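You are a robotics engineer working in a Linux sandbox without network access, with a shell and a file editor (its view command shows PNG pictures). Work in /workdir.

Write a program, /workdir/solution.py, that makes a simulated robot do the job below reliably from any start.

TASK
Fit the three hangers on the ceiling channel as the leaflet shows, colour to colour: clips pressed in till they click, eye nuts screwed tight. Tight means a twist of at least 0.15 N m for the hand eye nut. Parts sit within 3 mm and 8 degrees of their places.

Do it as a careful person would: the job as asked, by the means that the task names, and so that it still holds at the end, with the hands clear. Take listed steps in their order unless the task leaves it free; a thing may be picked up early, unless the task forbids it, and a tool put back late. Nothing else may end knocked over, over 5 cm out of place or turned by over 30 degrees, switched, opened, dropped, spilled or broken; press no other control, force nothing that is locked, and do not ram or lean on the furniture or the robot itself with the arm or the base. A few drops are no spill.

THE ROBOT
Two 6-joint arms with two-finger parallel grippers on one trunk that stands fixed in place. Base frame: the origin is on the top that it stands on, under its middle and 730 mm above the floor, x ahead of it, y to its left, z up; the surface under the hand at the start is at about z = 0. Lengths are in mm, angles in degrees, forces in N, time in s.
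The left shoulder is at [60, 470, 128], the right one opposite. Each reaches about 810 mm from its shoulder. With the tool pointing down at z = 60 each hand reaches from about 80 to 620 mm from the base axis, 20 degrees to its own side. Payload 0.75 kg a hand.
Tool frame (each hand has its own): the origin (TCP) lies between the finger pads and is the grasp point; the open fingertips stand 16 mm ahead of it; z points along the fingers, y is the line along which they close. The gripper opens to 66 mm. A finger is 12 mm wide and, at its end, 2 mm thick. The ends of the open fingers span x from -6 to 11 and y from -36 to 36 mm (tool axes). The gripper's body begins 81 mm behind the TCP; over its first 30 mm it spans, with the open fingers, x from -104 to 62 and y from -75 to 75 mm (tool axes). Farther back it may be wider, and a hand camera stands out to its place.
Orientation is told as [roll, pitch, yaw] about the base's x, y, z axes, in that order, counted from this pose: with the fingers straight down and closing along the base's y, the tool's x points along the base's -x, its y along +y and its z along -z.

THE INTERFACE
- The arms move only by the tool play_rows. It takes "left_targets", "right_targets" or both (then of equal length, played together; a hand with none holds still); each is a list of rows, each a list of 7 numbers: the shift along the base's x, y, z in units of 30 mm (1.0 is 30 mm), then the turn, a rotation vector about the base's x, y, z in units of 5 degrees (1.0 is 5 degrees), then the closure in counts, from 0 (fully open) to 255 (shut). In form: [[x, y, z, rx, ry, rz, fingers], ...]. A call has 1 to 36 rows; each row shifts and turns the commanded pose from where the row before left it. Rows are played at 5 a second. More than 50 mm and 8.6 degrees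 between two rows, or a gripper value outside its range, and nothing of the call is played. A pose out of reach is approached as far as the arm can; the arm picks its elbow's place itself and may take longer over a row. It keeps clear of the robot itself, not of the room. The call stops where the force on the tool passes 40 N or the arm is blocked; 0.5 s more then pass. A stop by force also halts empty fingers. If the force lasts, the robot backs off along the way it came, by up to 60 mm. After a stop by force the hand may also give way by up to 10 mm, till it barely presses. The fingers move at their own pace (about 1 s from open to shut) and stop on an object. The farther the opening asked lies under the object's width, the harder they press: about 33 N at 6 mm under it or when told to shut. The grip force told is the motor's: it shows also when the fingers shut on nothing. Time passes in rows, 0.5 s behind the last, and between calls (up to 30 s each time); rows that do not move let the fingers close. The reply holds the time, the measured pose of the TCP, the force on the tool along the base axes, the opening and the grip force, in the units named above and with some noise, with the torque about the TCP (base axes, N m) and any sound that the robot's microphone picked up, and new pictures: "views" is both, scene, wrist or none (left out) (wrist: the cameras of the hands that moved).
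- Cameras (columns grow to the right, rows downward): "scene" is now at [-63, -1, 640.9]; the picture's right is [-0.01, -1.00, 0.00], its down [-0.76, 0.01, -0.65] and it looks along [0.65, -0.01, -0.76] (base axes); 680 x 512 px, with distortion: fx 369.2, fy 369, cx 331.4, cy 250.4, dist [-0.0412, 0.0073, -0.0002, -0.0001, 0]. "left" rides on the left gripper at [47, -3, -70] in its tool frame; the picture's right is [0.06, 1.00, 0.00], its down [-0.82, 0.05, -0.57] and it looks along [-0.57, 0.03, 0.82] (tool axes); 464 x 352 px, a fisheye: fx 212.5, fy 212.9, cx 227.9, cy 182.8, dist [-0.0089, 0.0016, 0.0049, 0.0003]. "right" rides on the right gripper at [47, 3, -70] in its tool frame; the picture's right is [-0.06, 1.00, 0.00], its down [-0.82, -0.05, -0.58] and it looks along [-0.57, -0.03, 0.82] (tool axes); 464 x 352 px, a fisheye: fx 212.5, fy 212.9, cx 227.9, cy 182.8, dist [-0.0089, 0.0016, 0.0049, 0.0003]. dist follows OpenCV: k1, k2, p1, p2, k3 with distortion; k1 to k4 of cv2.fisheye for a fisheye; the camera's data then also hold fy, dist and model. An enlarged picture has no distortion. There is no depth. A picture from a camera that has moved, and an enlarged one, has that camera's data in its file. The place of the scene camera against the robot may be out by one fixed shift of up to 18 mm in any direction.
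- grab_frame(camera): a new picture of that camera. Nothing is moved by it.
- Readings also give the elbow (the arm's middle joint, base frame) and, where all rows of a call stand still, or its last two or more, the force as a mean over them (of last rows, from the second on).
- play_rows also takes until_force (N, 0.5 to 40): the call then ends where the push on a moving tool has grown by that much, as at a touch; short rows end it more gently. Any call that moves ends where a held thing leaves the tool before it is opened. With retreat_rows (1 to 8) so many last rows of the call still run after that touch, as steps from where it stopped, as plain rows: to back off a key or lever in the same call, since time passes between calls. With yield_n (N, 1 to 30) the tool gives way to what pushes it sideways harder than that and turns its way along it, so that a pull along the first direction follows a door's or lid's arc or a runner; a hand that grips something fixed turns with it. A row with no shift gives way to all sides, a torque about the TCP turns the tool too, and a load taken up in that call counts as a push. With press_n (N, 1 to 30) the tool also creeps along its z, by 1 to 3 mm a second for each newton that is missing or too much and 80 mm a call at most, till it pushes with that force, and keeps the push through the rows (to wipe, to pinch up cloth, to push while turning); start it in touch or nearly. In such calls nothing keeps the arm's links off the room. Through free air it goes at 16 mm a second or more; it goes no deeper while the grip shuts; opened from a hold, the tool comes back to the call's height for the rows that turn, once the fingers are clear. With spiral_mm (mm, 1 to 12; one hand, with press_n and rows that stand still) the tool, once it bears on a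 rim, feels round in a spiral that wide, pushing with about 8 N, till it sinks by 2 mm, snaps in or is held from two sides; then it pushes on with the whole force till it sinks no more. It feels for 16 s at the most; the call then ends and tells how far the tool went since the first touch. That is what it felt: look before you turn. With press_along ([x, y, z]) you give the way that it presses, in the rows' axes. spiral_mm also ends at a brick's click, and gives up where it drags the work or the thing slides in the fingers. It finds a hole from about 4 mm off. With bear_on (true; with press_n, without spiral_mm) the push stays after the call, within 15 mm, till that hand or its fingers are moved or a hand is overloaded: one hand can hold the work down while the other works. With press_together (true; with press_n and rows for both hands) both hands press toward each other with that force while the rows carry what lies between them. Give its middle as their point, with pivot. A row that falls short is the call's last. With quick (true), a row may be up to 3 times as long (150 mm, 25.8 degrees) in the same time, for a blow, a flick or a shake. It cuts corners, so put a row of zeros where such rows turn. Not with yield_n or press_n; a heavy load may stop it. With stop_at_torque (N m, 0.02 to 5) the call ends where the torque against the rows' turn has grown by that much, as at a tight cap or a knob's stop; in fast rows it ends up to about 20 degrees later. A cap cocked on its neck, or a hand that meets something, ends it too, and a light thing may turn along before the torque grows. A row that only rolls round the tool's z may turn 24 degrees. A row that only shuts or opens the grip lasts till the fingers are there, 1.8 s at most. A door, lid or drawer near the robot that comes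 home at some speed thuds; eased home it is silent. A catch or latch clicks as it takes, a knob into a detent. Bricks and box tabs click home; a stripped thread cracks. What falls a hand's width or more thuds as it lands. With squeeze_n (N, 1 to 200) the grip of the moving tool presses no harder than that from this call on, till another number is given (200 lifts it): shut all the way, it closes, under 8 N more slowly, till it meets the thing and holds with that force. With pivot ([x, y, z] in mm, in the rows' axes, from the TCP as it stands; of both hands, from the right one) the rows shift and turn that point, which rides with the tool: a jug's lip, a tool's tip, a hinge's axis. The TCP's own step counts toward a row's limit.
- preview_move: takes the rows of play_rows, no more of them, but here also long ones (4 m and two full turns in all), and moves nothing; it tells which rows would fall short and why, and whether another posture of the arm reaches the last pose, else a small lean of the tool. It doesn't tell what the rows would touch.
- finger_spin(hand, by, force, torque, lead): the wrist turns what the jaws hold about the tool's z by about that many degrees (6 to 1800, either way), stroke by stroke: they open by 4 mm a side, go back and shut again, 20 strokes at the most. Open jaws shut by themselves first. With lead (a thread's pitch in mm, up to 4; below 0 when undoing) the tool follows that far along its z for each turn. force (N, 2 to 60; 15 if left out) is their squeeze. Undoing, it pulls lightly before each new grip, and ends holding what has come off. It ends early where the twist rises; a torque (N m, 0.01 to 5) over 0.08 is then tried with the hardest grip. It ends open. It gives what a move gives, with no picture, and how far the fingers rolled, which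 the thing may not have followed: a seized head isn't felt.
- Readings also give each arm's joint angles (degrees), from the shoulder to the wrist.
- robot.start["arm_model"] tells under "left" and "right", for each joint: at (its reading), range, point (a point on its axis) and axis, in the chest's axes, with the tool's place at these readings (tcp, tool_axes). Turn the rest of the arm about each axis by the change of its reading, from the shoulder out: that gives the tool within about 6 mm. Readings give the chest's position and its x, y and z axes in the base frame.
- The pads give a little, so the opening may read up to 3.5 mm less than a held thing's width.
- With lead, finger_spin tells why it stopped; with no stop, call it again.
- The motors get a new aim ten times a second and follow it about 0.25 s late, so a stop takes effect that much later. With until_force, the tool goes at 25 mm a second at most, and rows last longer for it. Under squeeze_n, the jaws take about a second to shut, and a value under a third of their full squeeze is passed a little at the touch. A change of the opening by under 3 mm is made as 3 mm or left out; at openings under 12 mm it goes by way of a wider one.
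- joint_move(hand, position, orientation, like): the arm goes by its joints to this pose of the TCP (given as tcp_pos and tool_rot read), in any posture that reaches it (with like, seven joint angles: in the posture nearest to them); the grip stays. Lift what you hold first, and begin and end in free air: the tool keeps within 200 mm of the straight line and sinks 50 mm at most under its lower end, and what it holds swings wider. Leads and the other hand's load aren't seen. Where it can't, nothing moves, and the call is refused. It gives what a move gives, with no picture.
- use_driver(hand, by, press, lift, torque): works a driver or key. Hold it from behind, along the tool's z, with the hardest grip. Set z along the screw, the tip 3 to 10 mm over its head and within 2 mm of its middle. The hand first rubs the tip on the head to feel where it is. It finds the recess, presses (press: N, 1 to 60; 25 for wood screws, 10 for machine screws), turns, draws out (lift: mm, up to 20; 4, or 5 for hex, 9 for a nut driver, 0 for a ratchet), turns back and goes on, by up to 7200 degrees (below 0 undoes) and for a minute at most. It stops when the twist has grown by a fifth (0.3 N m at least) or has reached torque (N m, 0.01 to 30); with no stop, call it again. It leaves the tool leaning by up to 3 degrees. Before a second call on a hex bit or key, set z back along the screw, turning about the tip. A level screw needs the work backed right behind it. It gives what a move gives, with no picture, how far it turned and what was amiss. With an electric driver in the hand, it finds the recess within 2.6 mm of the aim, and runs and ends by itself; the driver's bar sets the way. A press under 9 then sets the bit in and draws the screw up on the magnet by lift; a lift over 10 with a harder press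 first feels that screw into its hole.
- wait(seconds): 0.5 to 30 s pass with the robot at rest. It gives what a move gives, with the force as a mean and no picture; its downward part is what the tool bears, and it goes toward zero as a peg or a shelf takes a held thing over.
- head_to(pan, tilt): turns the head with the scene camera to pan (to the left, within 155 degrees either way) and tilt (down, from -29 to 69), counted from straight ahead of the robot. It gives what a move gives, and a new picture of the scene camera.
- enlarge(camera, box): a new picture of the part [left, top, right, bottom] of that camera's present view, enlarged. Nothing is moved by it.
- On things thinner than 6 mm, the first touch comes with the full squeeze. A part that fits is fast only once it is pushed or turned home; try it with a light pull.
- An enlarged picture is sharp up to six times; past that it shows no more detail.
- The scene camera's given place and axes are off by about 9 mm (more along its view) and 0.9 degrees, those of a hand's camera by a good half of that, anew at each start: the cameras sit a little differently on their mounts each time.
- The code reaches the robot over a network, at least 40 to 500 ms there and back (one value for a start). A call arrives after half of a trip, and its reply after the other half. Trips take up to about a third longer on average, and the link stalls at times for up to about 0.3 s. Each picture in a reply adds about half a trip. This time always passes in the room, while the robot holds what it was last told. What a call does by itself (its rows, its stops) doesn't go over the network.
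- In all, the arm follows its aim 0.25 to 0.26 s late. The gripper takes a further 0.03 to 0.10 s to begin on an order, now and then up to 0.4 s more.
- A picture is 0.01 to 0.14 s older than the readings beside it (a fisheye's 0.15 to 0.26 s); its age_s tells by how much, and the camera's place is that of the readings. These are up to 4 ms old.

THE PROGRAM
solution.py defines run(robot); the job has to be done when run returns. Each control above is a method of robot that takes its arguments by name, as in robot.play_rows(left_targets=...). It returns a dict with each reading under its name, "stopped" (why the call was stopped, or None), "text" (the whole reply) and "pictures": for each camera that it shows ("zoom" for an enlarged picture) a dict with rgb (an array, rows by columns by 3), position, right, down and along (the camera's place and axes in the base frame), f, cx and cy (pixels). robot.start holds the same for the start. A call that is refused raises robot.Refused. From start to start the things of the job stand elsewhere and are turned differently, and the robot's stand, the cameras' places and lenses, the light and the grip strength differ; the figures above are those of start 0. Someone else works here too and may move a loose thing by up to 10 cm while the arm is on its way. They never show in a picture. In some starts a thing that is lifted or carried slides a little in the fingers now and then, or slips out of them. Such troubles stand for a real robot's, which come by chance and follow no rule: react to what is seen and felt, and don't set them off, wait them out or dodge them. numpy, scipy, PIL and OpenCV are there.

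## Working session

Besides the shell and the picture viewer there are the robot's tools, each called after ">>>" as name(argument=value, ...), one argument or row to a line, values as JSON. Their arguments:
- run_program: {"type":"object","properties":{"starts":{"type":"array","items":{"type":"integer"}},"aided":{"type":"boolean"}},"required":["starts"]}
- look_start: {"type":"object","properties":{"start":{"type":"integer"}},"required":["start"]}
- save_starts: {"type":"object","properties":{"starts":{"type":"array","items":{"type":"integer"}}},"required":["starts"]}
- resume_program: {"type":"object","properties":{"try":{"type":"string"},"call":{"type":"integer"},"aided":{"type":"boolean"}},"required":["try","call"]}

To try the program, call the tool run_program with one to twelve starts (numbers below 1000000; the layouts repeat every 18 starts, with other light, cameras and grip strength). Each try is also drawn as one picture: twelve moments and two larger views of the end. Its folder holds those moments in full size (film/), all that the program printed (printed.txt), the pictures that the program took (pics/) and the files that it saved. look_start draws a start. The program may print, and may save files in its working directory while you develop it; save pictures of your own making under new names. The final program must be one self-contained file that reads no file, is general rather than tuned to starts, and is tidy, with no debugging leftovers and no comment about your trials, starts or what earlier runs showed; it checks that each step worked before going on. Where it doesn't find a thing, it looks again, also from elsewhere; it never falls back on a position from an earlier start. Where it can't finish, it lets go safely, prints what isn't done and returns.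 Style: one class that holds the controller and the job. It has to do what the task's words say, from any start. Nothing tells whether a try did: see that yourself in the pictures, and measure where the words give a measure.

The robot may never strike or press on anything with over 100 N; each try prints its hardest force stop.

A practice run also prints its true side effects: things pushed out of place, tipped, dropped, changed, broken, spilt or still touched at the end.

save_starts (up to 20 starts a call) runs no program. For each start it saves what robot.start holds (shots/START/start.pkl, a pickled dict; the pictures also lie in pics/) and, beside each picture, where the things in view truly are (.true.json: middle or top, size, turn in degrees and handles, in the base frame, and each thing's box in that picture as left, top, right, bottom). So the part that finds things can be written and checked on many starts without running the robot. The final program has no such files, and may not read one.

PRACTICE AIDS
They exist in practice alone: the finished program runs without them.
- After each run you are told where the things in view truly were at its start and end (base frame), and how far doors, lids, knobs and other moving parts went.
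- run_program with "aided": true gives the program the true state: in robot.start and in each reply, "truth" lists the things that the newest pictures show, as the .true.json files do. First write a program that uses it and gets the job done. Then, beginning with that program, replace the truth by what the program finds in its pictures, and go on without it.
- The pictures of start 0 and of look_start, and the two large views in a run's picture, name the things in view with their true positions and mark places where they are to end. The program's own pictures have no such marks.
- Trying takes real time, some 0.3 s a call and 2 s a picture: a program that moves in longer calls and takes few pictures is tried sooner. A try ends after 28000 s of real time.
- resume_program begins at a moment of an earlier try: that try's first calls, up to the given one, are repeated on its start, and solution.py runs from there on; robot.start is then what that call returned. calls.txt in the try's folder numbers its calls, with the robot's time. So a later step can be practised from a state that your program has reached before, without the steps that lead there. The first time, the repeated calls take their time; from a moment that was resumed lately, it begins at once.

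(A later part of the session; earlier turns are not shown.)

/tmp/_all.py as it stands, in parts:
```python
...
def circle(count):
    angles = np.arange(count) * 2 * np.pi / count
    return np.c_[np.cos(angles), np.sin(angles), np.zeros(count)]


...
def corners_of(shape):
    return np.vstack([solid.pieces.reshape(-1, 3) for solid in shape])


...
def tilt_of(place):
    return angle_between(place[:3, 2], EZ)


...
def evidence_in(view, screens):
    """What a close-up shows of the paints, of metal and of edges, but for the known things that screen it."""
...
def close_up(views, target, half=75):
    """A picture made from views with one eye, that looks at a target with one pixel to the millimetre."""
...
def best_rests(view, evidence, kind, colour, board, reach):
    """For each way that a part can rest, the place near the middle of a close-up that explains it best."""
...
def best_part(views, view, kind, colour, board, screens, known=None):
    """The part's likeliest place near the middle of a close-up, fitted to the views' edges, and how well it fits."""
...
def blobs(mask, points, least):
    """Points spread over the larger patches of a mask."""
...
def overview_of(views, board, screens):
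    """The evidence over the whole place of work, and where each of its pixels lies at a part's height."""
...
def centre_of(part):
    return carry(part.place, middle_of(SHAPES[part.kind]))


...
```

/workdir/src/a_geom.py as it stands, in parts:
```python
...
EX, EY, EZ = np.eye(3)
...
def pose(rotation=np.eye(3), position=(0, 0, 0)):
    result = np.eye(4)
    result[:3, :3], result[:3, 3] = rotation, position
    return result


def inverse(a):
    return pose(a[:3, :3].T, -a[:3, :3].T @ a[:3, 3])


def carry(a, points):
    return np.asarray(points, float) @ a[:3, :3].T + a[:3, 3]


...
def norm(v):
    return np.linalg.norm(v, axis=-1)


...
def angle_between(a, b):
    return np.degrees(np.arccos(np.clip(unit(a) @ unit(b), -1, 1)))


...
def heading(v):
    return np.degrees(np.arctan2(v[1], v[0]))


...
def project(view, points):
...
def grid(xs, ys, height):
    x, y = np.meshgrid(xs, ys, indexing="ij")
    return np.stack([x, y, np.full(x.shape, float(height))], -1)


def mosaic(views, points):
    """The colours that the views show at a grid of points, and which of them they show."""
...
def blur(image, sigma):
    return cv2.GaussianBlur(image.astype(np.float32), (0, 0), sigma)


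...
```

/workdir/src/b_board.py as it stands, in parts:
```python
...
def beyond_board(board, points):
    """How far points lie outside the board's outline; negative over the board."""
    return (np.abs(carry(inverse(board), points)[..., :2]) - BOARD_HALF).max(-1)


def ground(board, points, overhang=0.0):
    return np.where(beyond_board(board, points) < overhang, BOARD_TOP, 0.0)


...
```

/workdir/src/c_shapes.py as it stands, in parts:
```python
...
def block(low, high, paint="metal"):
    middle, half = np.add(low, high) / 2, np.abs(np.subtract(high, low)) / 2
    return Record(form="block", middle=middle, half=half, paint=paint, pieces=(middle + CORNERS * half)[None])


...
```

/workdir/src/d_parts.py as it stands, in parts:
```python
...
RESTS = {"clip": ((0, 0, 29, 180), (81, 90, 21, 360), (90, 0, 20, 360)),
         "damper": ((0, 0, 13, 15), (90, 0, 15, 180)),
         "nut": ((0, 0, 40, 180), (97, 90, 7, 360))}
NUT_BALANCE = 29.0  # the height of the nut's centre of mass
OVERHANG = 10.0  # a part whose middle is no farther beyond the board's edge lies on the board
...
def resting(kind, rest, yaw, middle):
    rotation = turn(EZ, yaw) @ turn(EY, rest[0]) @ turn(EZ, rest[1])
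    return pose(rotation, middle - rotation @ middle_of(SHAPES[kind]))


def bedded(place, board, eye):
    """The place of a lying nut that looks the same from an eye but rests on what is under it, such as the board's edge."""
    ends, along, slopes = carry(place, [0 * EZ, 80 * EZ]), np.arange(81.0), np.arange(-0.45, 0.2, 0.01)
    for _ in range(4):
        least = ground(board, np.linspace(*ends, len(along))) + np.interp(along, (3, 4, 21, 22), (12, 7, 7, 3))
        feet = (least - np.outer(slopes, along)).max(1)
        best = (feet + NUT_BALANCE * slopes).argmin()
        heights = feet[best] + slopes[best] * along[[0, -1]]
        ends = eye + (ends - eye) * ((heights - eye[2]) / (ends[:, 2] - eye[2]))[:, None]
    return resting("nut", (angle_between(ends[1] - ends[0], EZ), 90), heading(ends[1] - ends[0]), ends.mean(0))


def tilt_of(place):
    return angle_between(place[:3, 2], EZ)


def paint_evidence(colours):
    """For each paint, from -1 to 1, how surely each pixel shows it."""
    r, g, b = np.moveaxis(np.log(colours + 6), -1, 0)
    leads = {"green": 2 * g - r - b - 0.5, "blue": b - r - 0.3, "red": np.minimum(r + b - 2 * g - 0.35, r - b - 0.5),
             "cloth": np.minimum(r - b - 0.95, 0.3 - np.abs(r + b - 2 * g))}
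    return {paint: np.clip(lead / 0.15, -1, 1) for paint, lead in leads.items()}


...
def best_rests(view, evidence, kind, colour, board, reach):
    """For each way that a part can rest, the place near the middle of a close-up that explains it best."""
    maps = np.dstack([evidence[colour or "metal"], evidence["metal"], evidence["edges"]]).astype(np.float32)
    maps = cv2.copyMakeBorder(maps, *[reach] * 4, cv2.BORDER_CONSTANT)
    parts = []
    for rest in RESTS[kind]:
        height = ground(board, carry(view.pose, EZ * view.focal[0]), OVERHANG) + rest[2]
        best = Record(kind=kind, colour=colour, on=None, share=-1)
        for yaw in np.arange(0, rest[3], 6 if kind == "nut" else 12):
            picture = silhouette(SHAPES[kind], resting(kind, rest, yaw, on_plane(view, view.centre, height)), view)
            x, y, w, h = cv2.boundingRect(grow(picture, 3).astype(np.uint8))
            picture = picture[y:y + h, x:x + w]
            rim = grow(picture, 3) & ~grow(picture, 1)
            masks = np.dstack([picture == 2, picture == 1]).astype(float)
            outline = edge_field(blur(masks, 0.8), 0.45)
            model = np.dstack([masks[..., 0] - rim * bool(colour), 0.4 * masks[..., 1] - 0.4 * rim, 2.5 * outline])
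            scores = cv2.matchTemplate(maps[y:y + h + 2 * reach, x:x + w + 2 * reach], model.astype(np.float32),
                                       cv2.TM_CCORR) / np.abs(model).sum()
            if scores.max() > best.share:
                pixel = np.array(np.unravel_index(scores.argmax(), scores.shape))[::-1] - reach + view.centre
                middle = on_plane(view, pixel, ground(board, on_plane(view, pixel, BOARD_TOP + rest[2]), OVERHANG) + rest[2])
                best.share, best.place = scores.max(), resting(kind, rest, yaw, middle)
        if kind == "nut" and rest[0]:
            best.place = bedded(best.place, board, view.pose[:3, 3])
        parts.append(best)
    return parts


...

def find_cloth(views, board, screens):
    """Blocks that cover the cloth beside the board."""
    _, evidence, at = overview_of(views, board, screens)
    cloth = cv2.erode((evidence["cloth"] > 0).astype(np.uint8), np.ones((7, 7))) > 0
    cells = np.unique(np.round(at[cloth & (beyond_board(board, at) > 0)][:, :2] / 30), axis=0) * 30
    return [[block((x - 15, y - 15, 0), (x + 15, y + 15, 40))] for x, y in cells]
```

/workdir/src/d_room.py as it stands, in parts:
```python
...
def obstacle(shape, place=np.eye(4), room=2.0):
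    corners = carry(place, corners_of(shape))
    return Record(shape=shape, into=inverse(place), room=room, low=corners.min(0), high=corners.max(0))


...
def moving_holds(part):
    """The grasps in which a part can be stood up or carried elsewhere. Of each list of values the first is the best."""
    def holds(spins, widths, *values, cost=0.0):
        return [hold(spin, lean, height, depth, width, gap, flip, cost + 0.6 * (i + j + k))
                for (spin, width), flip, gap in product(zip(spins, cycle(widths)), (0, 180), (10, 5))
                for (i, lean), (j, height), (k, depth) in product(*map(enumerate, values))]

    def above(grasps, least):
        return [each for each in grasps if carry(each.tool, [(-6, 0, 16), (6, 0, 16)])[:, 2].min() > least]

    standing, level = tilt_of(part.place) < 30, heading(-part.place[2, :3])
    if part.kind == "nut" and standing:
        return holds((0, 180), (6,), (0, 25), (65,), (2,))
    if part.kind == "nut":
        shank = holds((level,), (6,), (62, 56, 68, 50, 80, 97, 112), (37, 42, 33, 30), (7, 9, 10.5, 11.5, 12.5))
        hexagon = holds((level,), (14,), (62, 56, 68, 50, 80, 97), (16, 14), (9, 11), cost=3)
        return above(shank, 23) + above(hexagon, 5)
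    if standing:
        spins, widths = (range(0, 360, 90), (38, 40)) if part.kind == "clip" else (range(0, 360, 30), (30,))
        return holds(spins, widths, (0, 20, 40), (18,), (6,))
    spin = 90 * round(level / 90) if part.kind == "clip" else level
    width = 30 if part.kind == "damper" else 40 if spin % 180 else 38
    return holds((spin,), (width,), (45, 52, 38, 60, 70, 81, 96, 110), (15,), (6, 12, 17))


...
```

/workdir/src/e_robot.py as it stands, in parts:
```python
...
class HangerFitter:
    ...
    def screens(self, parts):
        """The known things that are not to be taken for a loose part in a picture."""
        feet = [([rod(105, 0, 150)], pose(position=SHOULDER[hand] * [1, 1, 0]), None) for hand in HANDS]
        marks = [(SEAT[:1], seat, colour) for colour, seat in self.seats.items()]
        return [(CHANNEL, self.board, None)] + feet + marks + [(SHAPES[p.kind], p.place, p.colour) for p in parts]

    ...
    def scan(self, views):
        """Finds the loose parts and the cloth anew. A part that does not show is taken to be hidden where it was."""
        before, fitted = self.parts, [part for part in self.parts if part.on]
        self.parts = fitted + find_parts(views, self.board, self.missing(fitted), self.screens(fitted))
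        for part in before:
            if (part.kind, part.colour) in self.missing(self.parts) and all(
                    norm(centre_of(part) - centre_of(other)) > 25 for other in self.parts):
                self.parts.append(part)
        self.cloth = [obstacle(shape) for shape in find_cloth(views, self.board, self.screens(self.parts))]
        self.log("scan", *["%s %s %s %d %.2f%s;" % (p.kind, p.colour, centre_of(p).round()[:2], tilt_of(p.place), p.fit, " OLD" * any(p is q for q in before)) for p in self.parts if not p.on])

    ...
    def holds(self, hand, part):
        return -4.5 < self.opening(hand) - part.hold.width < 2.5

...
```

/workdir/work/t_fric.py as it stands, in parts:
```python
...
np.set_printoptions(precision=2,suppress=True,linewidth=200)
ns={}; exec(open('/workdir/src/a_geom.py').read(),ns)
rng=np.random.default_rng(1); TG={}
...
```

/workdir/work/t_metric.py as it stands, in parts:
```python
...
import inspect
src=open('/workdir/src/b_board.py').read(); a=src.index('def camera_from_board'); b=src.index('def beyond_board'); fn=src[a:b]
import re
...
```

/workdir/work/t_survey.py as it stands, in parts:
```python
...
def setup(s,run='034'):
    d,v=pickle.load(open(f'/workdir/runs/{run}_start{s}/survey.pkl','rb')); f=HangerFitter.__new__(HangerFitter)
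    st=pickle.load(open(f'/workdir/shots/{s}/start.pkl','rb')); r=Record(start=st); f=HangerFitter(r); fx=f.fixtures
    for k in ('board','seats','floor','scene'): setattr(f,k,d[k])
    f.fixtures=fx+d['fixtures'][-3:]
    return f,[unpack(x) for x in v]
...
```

View /workdir/work/a.png

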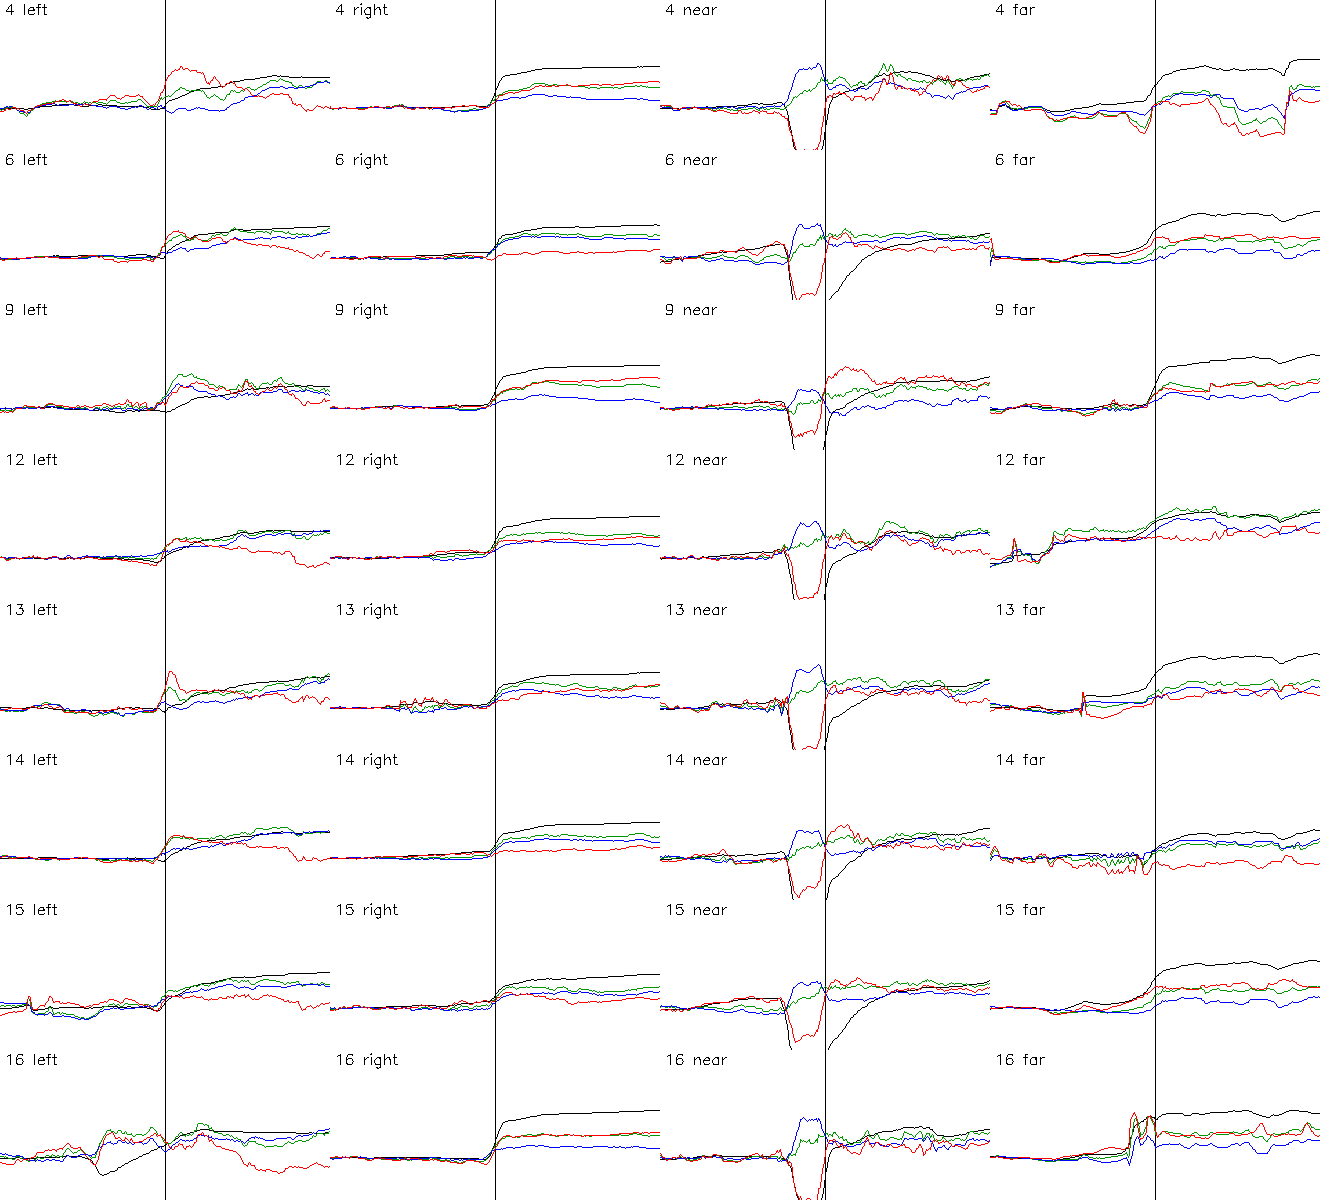

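```bash
cd /workdir; cat > work/t_15.py <<'EOF'
import sys; sys.path.insert(0,'/workdir/work'); from t_survey import *
f,views=setup(15); B=pose(position=(347.5,-43,0)); c=carry(f.board@inverse(B),(384,-464,20))
ov,ev,at=overview_of(views,f.board,f.screens([]))
m=np.minimum(blur(ev["metal"], 1), 3 * blur(norm(ev["edges"]), 3) - 1)
seeds=blobs(m>0.2,at,200); print(c,[s.round() for s in seeds])
ims=[]
for seed in [c]+[s for s in seeds if norm(s-c)<80]:
    v=close_up(views,seed); e=evidence_in(v,f.screens([])); print([(p.share,centre_of(p).round(),tilt_of(p.place)) for p in best_rests(v,e,'nut',None,f.board,30)])
    p=best_part(views,v,'nut',None,f.board,f.screens([])); print(p.fit,p.edges)
    ims+=[v.smooth.astype(np.uint8),np.dstack([(e['metal']*127+127).astype(np.uint8)]*3)]
x,y=project(ov,c).astype(int); ims.append(np.dstack([((m>0.2)*255).astype(np.uint8)]*3)[y-75:y+76,x-75:x+76])
top=cv2.resize(np.hstack(ims),None,fx=2,fy=2)
f,views=setup(14); f.scan(views)
pts=carry(f.board,grid(np.arange(230,-330,-1),np.arange(620,-520,-1),15)); c,_=mosaic(views,pts); im=c.astype(np.uint8).copy()
def px(p): q=carry(inverse(f.board),p); return (int(620-q[1]),int(230-q[0]))
for o in f.cloth: cv2.rectangle(im,px(o.low),px(o.high),(0,255,255))
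for o in f.fixtures[2:4]: cv2.circle(im,px((o.low+o.high)/2),105,(0,255,255))
for p in f.parts:
    for q in carry(p.place,corners_of(SHAPES[p.kind])): cv2.circle(im,px(q),0,(255,255,0))
W=max(im.shape[1],top.shape[1]); pad=lambda a:cv2.copyMakeBorder(a,0,0,0,W-a.shape[1],0)
cv2.imwrite('/workdir/work/a.png',np.vstack([pad(top),pad(im)])[...,::-1])
EOF
python3 work/t_15.py
```

```text
[ 399.5 -468.    20. ] [array([651., 416.,  28.]), array([637., 444.,  28.]), array([594., 394.,  28.]), array([645., 365.,  28.]), array([514., 378.,  28.]), array([669., 520.,  28.]), array([682., 470.,  28.]), array([ 445., -521.,   28.]), array([516., -42.,  28.]), array([518.,  61.,  28.]), array([518., 228.,  28.]), array([ 391., -459.,   28.]), array([517., 321.,  28.]), array([533., 555.,  28.]), array([491., 455.,  28.]), array([510., 506.,  28.]), array([ 389., -334.,   28.]), array([389., 193.,  28.]), array([438., 485.,  28.]), array([388., 330.,  28.]), array([362., 222.,  28.]), array([363., 307.,  28.]), array([ 185., -363.,   28.]), array([ 188., -106.,   28.]), array([197., -52.,  28.]), array([ 166., -158.,   28.]), array([185.,  88.,  28.]), array([  84., -344.,   28.]), array([130., 100.,  28.]), array([167., 412.,  28.]), array([109., 351.,  28.]), array([51., -8., 28.]), array([33., -1., 28.])]
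[(np.float64(0.1955314855904448), array([ 396., -458.,   55.]), np.float64(0.00011459347208369784)), (np.float64(0.20013036601162254), array([ 412., -478.,   16.]), np.float64(104.77997634038739))]
0.2240013816576019 0.2478724
[(np.float64(0.20955516417185677), array([ 394., -454.,   55.]), np.float64(0.00011459347208369784)), (np.float64(0.1785453818346207), array([ 437., -526.,    8.]), np.float64(96.913332335682))]
0.22900244603236622 0.24844973
[(np.float64(0.20008207338226866), array([ 396., -458.,   55.]), np.float64(0.00011459347208369784)), (np.float64(0.20315270205034638), array([ 385., -481.,   17.]), np.float64(84.89772684306696))]
0.18854203560537613 0.177002
```

View /workdir/work/a.png

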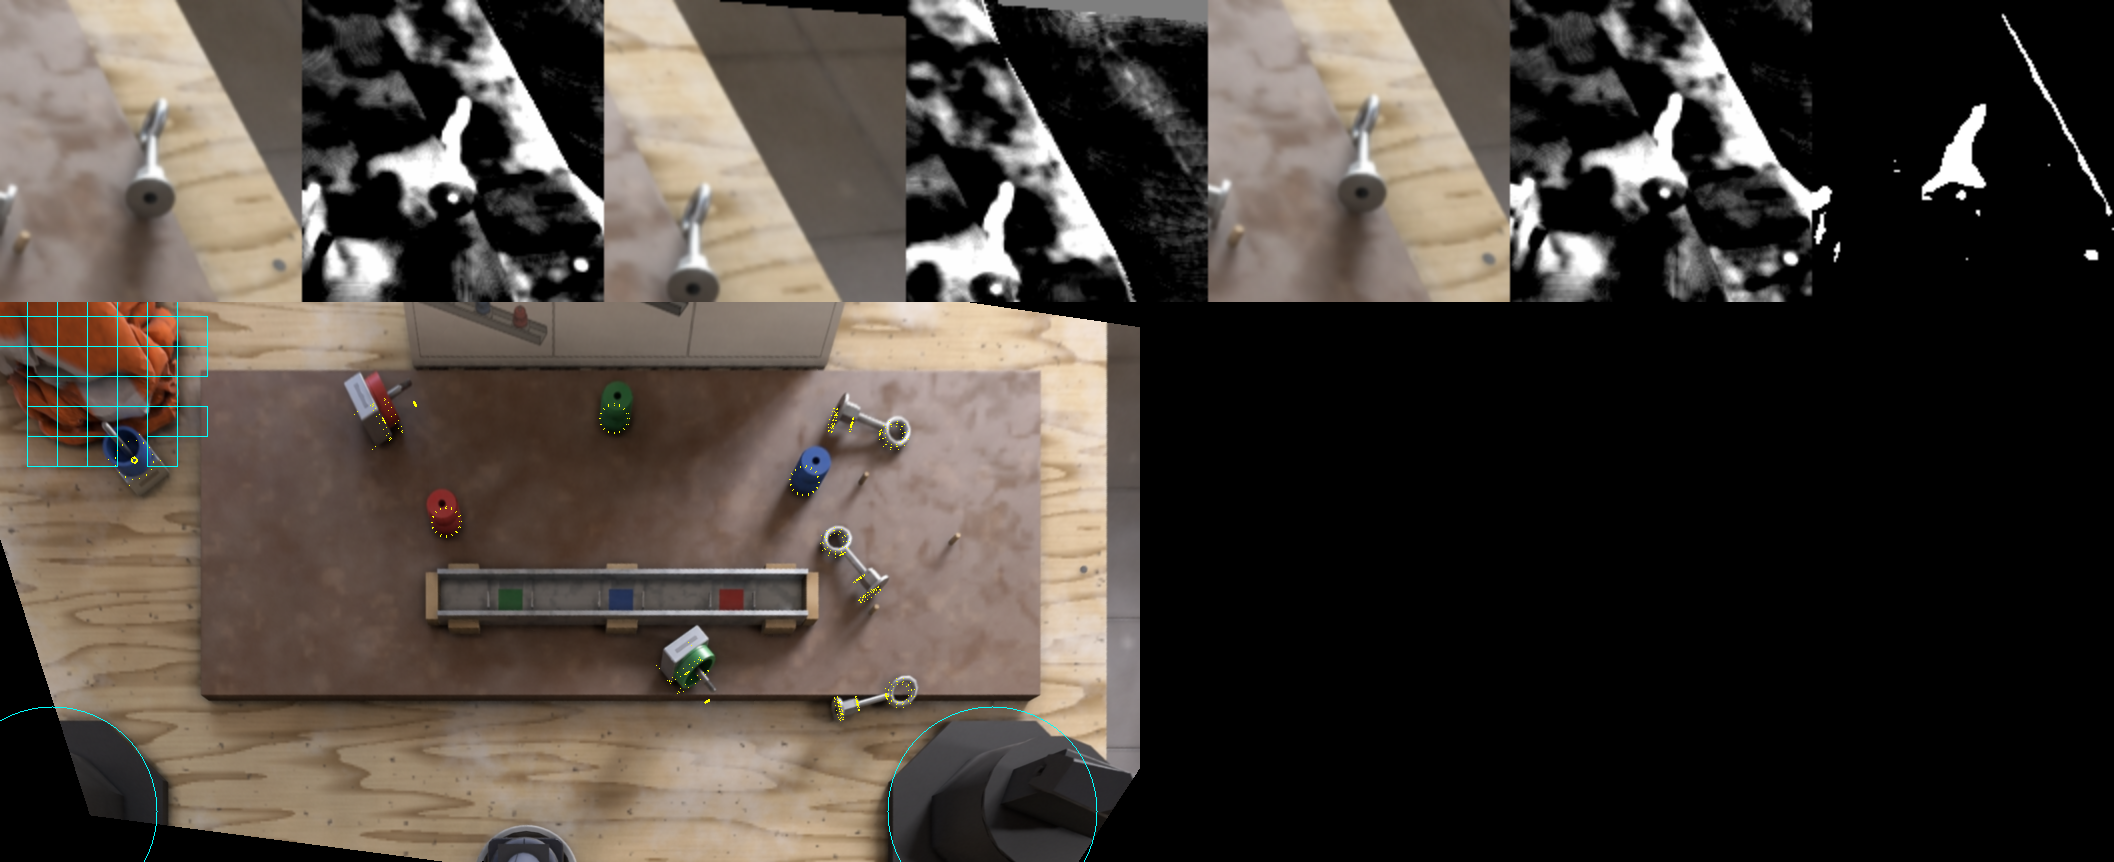

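```bash
cd /workdir; cat > work/ed.py <<'EOF'
B,P,R,E,S,G='src/b_board.py','src/d_parts.py','src/d_room.py','src/e_robot.py','src/c_shapes.py','src/a_geom.py'
def sub(path,a,b):
    s=open(path).read(); assert s.count(a)==1,(path,a,s.count(a)); open(path,'w').write(s.replace(a,b))
def between(path,a,b,new):
    s=open(path).read(); i=s.index(a); j=s.index(b,i+1); open(path,'w').write(s[:i]+new+s[j:])
EOF
python3 - <<'EOF'
import sys; sys.path.insert(0,'work'); from ed import *
between(P,'def bedded','def tilt_of','''def bedded(place, roll, board, eye):
    """The place of a lying nut that looks the same from an eye but rests on what is under it, such as the board's edge."""
    ends, along, slopes = carry(place, [0 * EZ, 80 * EZ]), np.arange(81.0), np.arange(-0.45, 0.2, 0.01)
    girth = np.interp(along, (3, 4, 21, 22), (12, 7, 7, 3))
    girth += abs(np.cos(np.radians(roll))) * np.sqrt(np.maximum(12 ** 2 - (along - 65) ** 2, 0))
    for _ in range(4):
        feet = (ground(board, np.linspace(*ends, len(along))) + girth - np.outer(slopes, along)).max(1)
        best = (feet + NUT_BALANCE * slopes).argmin()
        heights = feet[best] + slopes[best] * along[[0, -1]]
        ends = eye + (ends - eye) * ((heights - eye[2]) / (ends[:, 2] - eye[2]))[:, None]
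    return resting("nut", (angle_between(ends[1] - ends[0], EZ), roll), heading(ends[1] - ends[0]), ends.mean(0))


''')
sub(P,"bedded(best.place, board, view.pose[:3, 3])","bedded(best.place, rest[1], board, view.pose[:3, 3])")
sub(P,'''NUT_BALANCE =''','''ROLLED_NUT = ((99, 50, 5, 360), (99, 130, 5, 360), (99, 0, 5, 360))  # the ring may dip where it overhangs the board
NUT_BALANCE =''')
sub(P,'''    parts = []
    for rest in RESTS[kind]:
        height = ground(board, carry(view.pose, EZ * view.focal[0]), OVERHANG) + rest[2]''','''    parts, target = [], carry(view.pose, EZ * view.focal[0])
    for rest in RESTS[kind] + ROLLED_NUT * bool(kind == "nut" and -40 < beyond_board(board, target) < 30):
        height = ground(board, target, OVERHANG) + rest[2]''')
sub(R,'''        return above(shank, 23) + above(hexagon, 5)''','''        eye = holds((level,), (30,), (80, 68, 97), (65,), (10.5, 11.5, 12.5), cost=6)
        return above(shank, 23) + above(hexagon, 5) + eye * bool(abs(abs(level) - 90) < 20)''')
s=open(P).read(); i=s.index('def find_cloth')
open(P,'w').write(s[:i]+'''def find_cloth(views, board):
    """Strips that cover the cloth beside the board."""
    points, cell = carry(board, grid(np.arange(-300, 300, 2), np.arange(-700, 700, 2), 4)), 6
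    colours, seen = mosaic(views, points)
    cloth = (paint_evidence(colours)["cloth"] > 0) & seen & (beyond_board(board, points) > 0)
    cloth = cv2.erode(cloth.astype(np.uint8), np.ones((4, 4)))
    cloth = cv2.morphologyEx(cloth, cv2.MORPH_CLOSE, np.ones((25, 25)))[::cell, ::cell]
    strips = []
    for row, flags in enumerate(cloth):
        for first, after in np.nonzero(np.diff(np.r_[0, flags, 0]))[0].reshape(-1, 2):
            low, high = 2 * cell * (np.array([(row, first), (row + 1, after)]) - 0.5) - (300, 700)
            strips.append([block(np.r_[low, 0], np.r_[high, 40])])
    return strips
''')
sub(E,"[obstacle(shape) for shape in find_cloth(views, self.board, self.screens(self.parts))]","[obstacle(shape, self.board, 0) for shape in find_cloth(views, self.board)]")
EOF
sed -i 's/^    f.fixtures=fx+d\[.fixtures.\]\[-3:\]/&\n    views=[unpack(x) for x in v]\n    for x in views: x.pose=f.scene.told\n    camera_from_board(views,f.board); f.scene.pose=views[0].pose; f.seats=find_seats(views,f.board); return f,views/' work/t_survey.py
(python3 work/t_survey.py plan 4 6 9 12 > work/o1.txt; cp work/a.png work/b.png) & sleep 20; python3 work/t_survey.py plan 13 14 15 16 > work/o2.txt; wait; cat work/o1.txt work/o2.txt
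```

```text
== start 4 19.8
   clip d=23 err [-1.  -0.3  0.1] tilt 80/81 fit 0.63
   nut d=6 err [-0.2 -0.9 -0.2] tilt 115/111 fit 0.58
      clip green 1l[1.7 3.2]w40(213,135) 0l[0.9 0.9]w40(269,0) 0.2s
      clip blue 1l[1.1 5.2]w40(381,-110) 0r[0.8 0.7]w40(269,-110) 0.2s
      clip red 1l[1.2 4.4]w40(381,-110) 0r[0.8 0.7]w40(269,-221) 0.2s
      nut green 1r[7.5 10.2]w30(353,-180) 0r[0.6 3.4]w6(269,0) 0.4s
      nut blue 2r[4.1 6.1]w6(319,-236) 1r[2.9 4.9]w6(353,-145) 0r[0.5 3.2]w6(269,-110) 2.8s
      nut red 1r[1.5 3.2]w6(325,-355) 0r[0.4 3.1]w6(269,-221) 0.2s
== start 6 27.9
   nut d=2 err [-0.4 -0.7 -0.2] tilt 114/111 fit 0.65
      clip green 1l[0.8 2.8]w40(197,200) 0l[1.1 0.5]w40(257,31) 0.2s
      clip blue 1l[3.3 4.7]w40(343,-42) 0r[0.6 0.8]w40(260,-80) 0.2s
      clip red 1l[0.7 4.4]w40(343,-42) 0r[0.6 0.7]w40(263,-190) 0.2s
      nut green 1r[7.2 9.7]w30(345,-112) 0r[0.6 3.5]w6(257,31) 0.4s
      nut blue 1r[1.7 4.4]w6(377,-251) 0r[0.4 3.2]w6(260,-80) 0.3s
      nut red 1r[1.1 3.1]w6(322,-322) 0r[0.4 3.1]w6(263,-190) 0.3s
== start 9 25.3
   clip d=6 err [-0.8 -0.1  1. ] tilt 82/83 fit 0.68
   nut d=0 err [-1.3 -0.1  1.9] tilt 101/103 fit 0.49
      clip green 1l[2.1 3.7]w40(219,159) 0l[0.7 0.8]w40(275,24) 0.3s
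      clip blue 1l[0.5 5.0]w40(135,19) 0r[0.8 0.8]w40(275,-87) 0.2s
      clip red 1l[1.9 4.7]w40(135,-86) 0r[0.8 0.8]w40(275,-197) 0.2s
      nut green 1r[4.5 7.9]w14(359,-156) 0r[0.8 3.5]w6(275,24) 0.4s
      nut blue 2r[3.9 6.4]w6(326,-213) 1r[2.8 5.0]w6(359,-121) 0r[0.5 3.2]w6(275,-87) 1.7s
      nut red 1r[1.8 3.4]w6(331,-331) 0r[0.5 3.2]w6(275,-197) 0.2s
== start 12 21.8
   clip d=23 err [-0.4  0.3  0. ] tilt 1/0 fit 0.61
   nut d=5 err [-1.6 -0.7  0.1] tilt 83/82 fit 0.60
      clip green 0r[1.0 0.9]w40(266,-3) 0.0s
      clip blue 1l[3.6 6.4]w40(98,-43) 1r[1.6 2.5]w38(126,-78) 0r[1.0 0.7]w40(266,-113) 0.5s
      clip red 1l[0.6 4.8]w40(126,-113) 0r[0.7 0.7]w40(266,-224) 0.2s
      nut green 1r[4.6 6.5]w6(126,-183) 0r[0.7 3.5]w6(266,-3) 0.3s
      nut blue 1r[1.6 5.1]w6(406,-428) 0r[0.4 3.2]w6(266,-113) 0.2s
      nut red 1r[2.0 3.8]w6(378,-288) 0r[0.4 3.1]w6(266,-224) 0.2s
== start 13 20.8
   clip d=-7 err [-0.4  0.4 -0. ] tilt 80/81 fit 0.66
   nut d=1 err [-1.  -0.2 -0.3] tilt 103/103 fit 0.50
   nut d=-4 err [ 0.2 -2.8 -0.1] tilt 84/90 fit 0.46
      clip green 1l[1.2 3.2]w40(213,159) 0l[0.8 0.8]w40(269,24) 0.2s
      clip blue 1l[0.3 5.1]w40(129,19) 0r[0.6 0.6]w40(269,-86) 0.2s
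      clip red 1l[1.0 5.1]w40(129,-16) 0r[1.0 0.5]w40(269,-197) 0.2s
      nut green 1r[10.8 9.1]w6(129,-121) 0r[0.8 3.4]w6(269,24) 0.4s
      nut blue 1r[4.7 7.7]w14(381,-471) 0r[0.6 3.2]w6(269,-86) 0.3s
      nut red 1r[1.8 3.6]w6(437,-366) 0r[0.6 3.2]w6(269,-197) 0.2s
== start 14 20.7
   clip d=65 err [0.3 0.7 0. ] tilt 0/0 fit 0.63
   nut d=4 err [-0.5  0.2 -0. ] tilt 83/83 fit 0.55
      clip green 1r[2.1 3.1]w40(129,-98) 0r[0.7 0.8]w40(269,12) 0.2s
      clip blue 1l[0.5 5.0]w40(129,7) 0r[0.8 0.6]w40(269,-98) 0.2s
      clip red 2l[3.6 7.6]w40(130,-34) 1r[5.9 4.8]w40(129,-98) 0r[0.7 0.6]w40(269,-209) 0.6s
      nut green 2r[11.7 11.8]w30(157,-245) 1r[8.7 6.7]w6(101,-238) 0r[0.8 3.5]w6(269,12) 1.8s
      nut blue 1r[2.1 4.4]w6(409,-238) 0r[0.4 3.3]w6(269,-98) 0.3s
      nut red 1r[1.6 4.0]w6(381,-273) 0r[0.5 3.2]w6(269,-209) 0.3s
== start 15 26.9
   clip d=60 err [-1.2  0.2 -0.1] tilt 1/0 fit 0.60
   nut d=21 err [ 0.9 -0.5 -4.2] tilt 103/103 fit 0.62
   nut d=1 err [-1.6  0.  -0.1] tilt 101/101 fit 0.41
      clip green 0l[0.7 0.7]w40(293,63) 0.0s
      clip blue 1l[0.7 3.6]w40(349,303) 0l[0.6 1.7]w40(293,-47) 0.2s
      clip red 1l[4.2 5.3]w40(405,-82) 0r[0.8 0.7]w40(293,-157) 0.2s
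      nut green 2r[6.0 8.1]w6(165,25) 1r[6.2 5.7]w6(125,-47) 0l[0.9 3.2]w6(293,63) 0.9s
      nut blue 1r[4.1 7.9]w14(461,-397) 0r[0.7 3.4]w6(293,-47) 0.3s
      nut red 1r[1.8 3.8]w6(349,-292) 0r[0.7 3.3]w6(293,-157) 0.3s
== start 16 26.8
   clip d=11 err [  8.7   6.2 -11.9] tilt 85/87 fit 0.57
   nut d=10 err [-0.6 -1.5 -0.7] tilt 85/83 fit 0.65
      clip green 1l[1.2 2.6]w40(204,150) 0l[0.8 0.8]w40(260,14) 0.2s
      clip blue 1l[1.6 6.0]w40(372,-25) 0r[0.8 0.9]w40(260,-96) 0.2s
      clip red 1l[0.9 5.3]w40(120,-95) 0r[0.8 0.8]w40(260,-206) 0.2s
      nut green 1r[14.3 10.4]w6(120,-200) 0r[1.0 3.5]w6(260,14) 0.6s
      nut blue 1r[1.7 4.0]w6(372,-270) 0r[0.5 3.3]w6(260,-96) 0.3s
      nut red 1r[1.7 3.7]w6(316,-340) 0r[0.5 3.2]w6(260,-206) 0.3s
```

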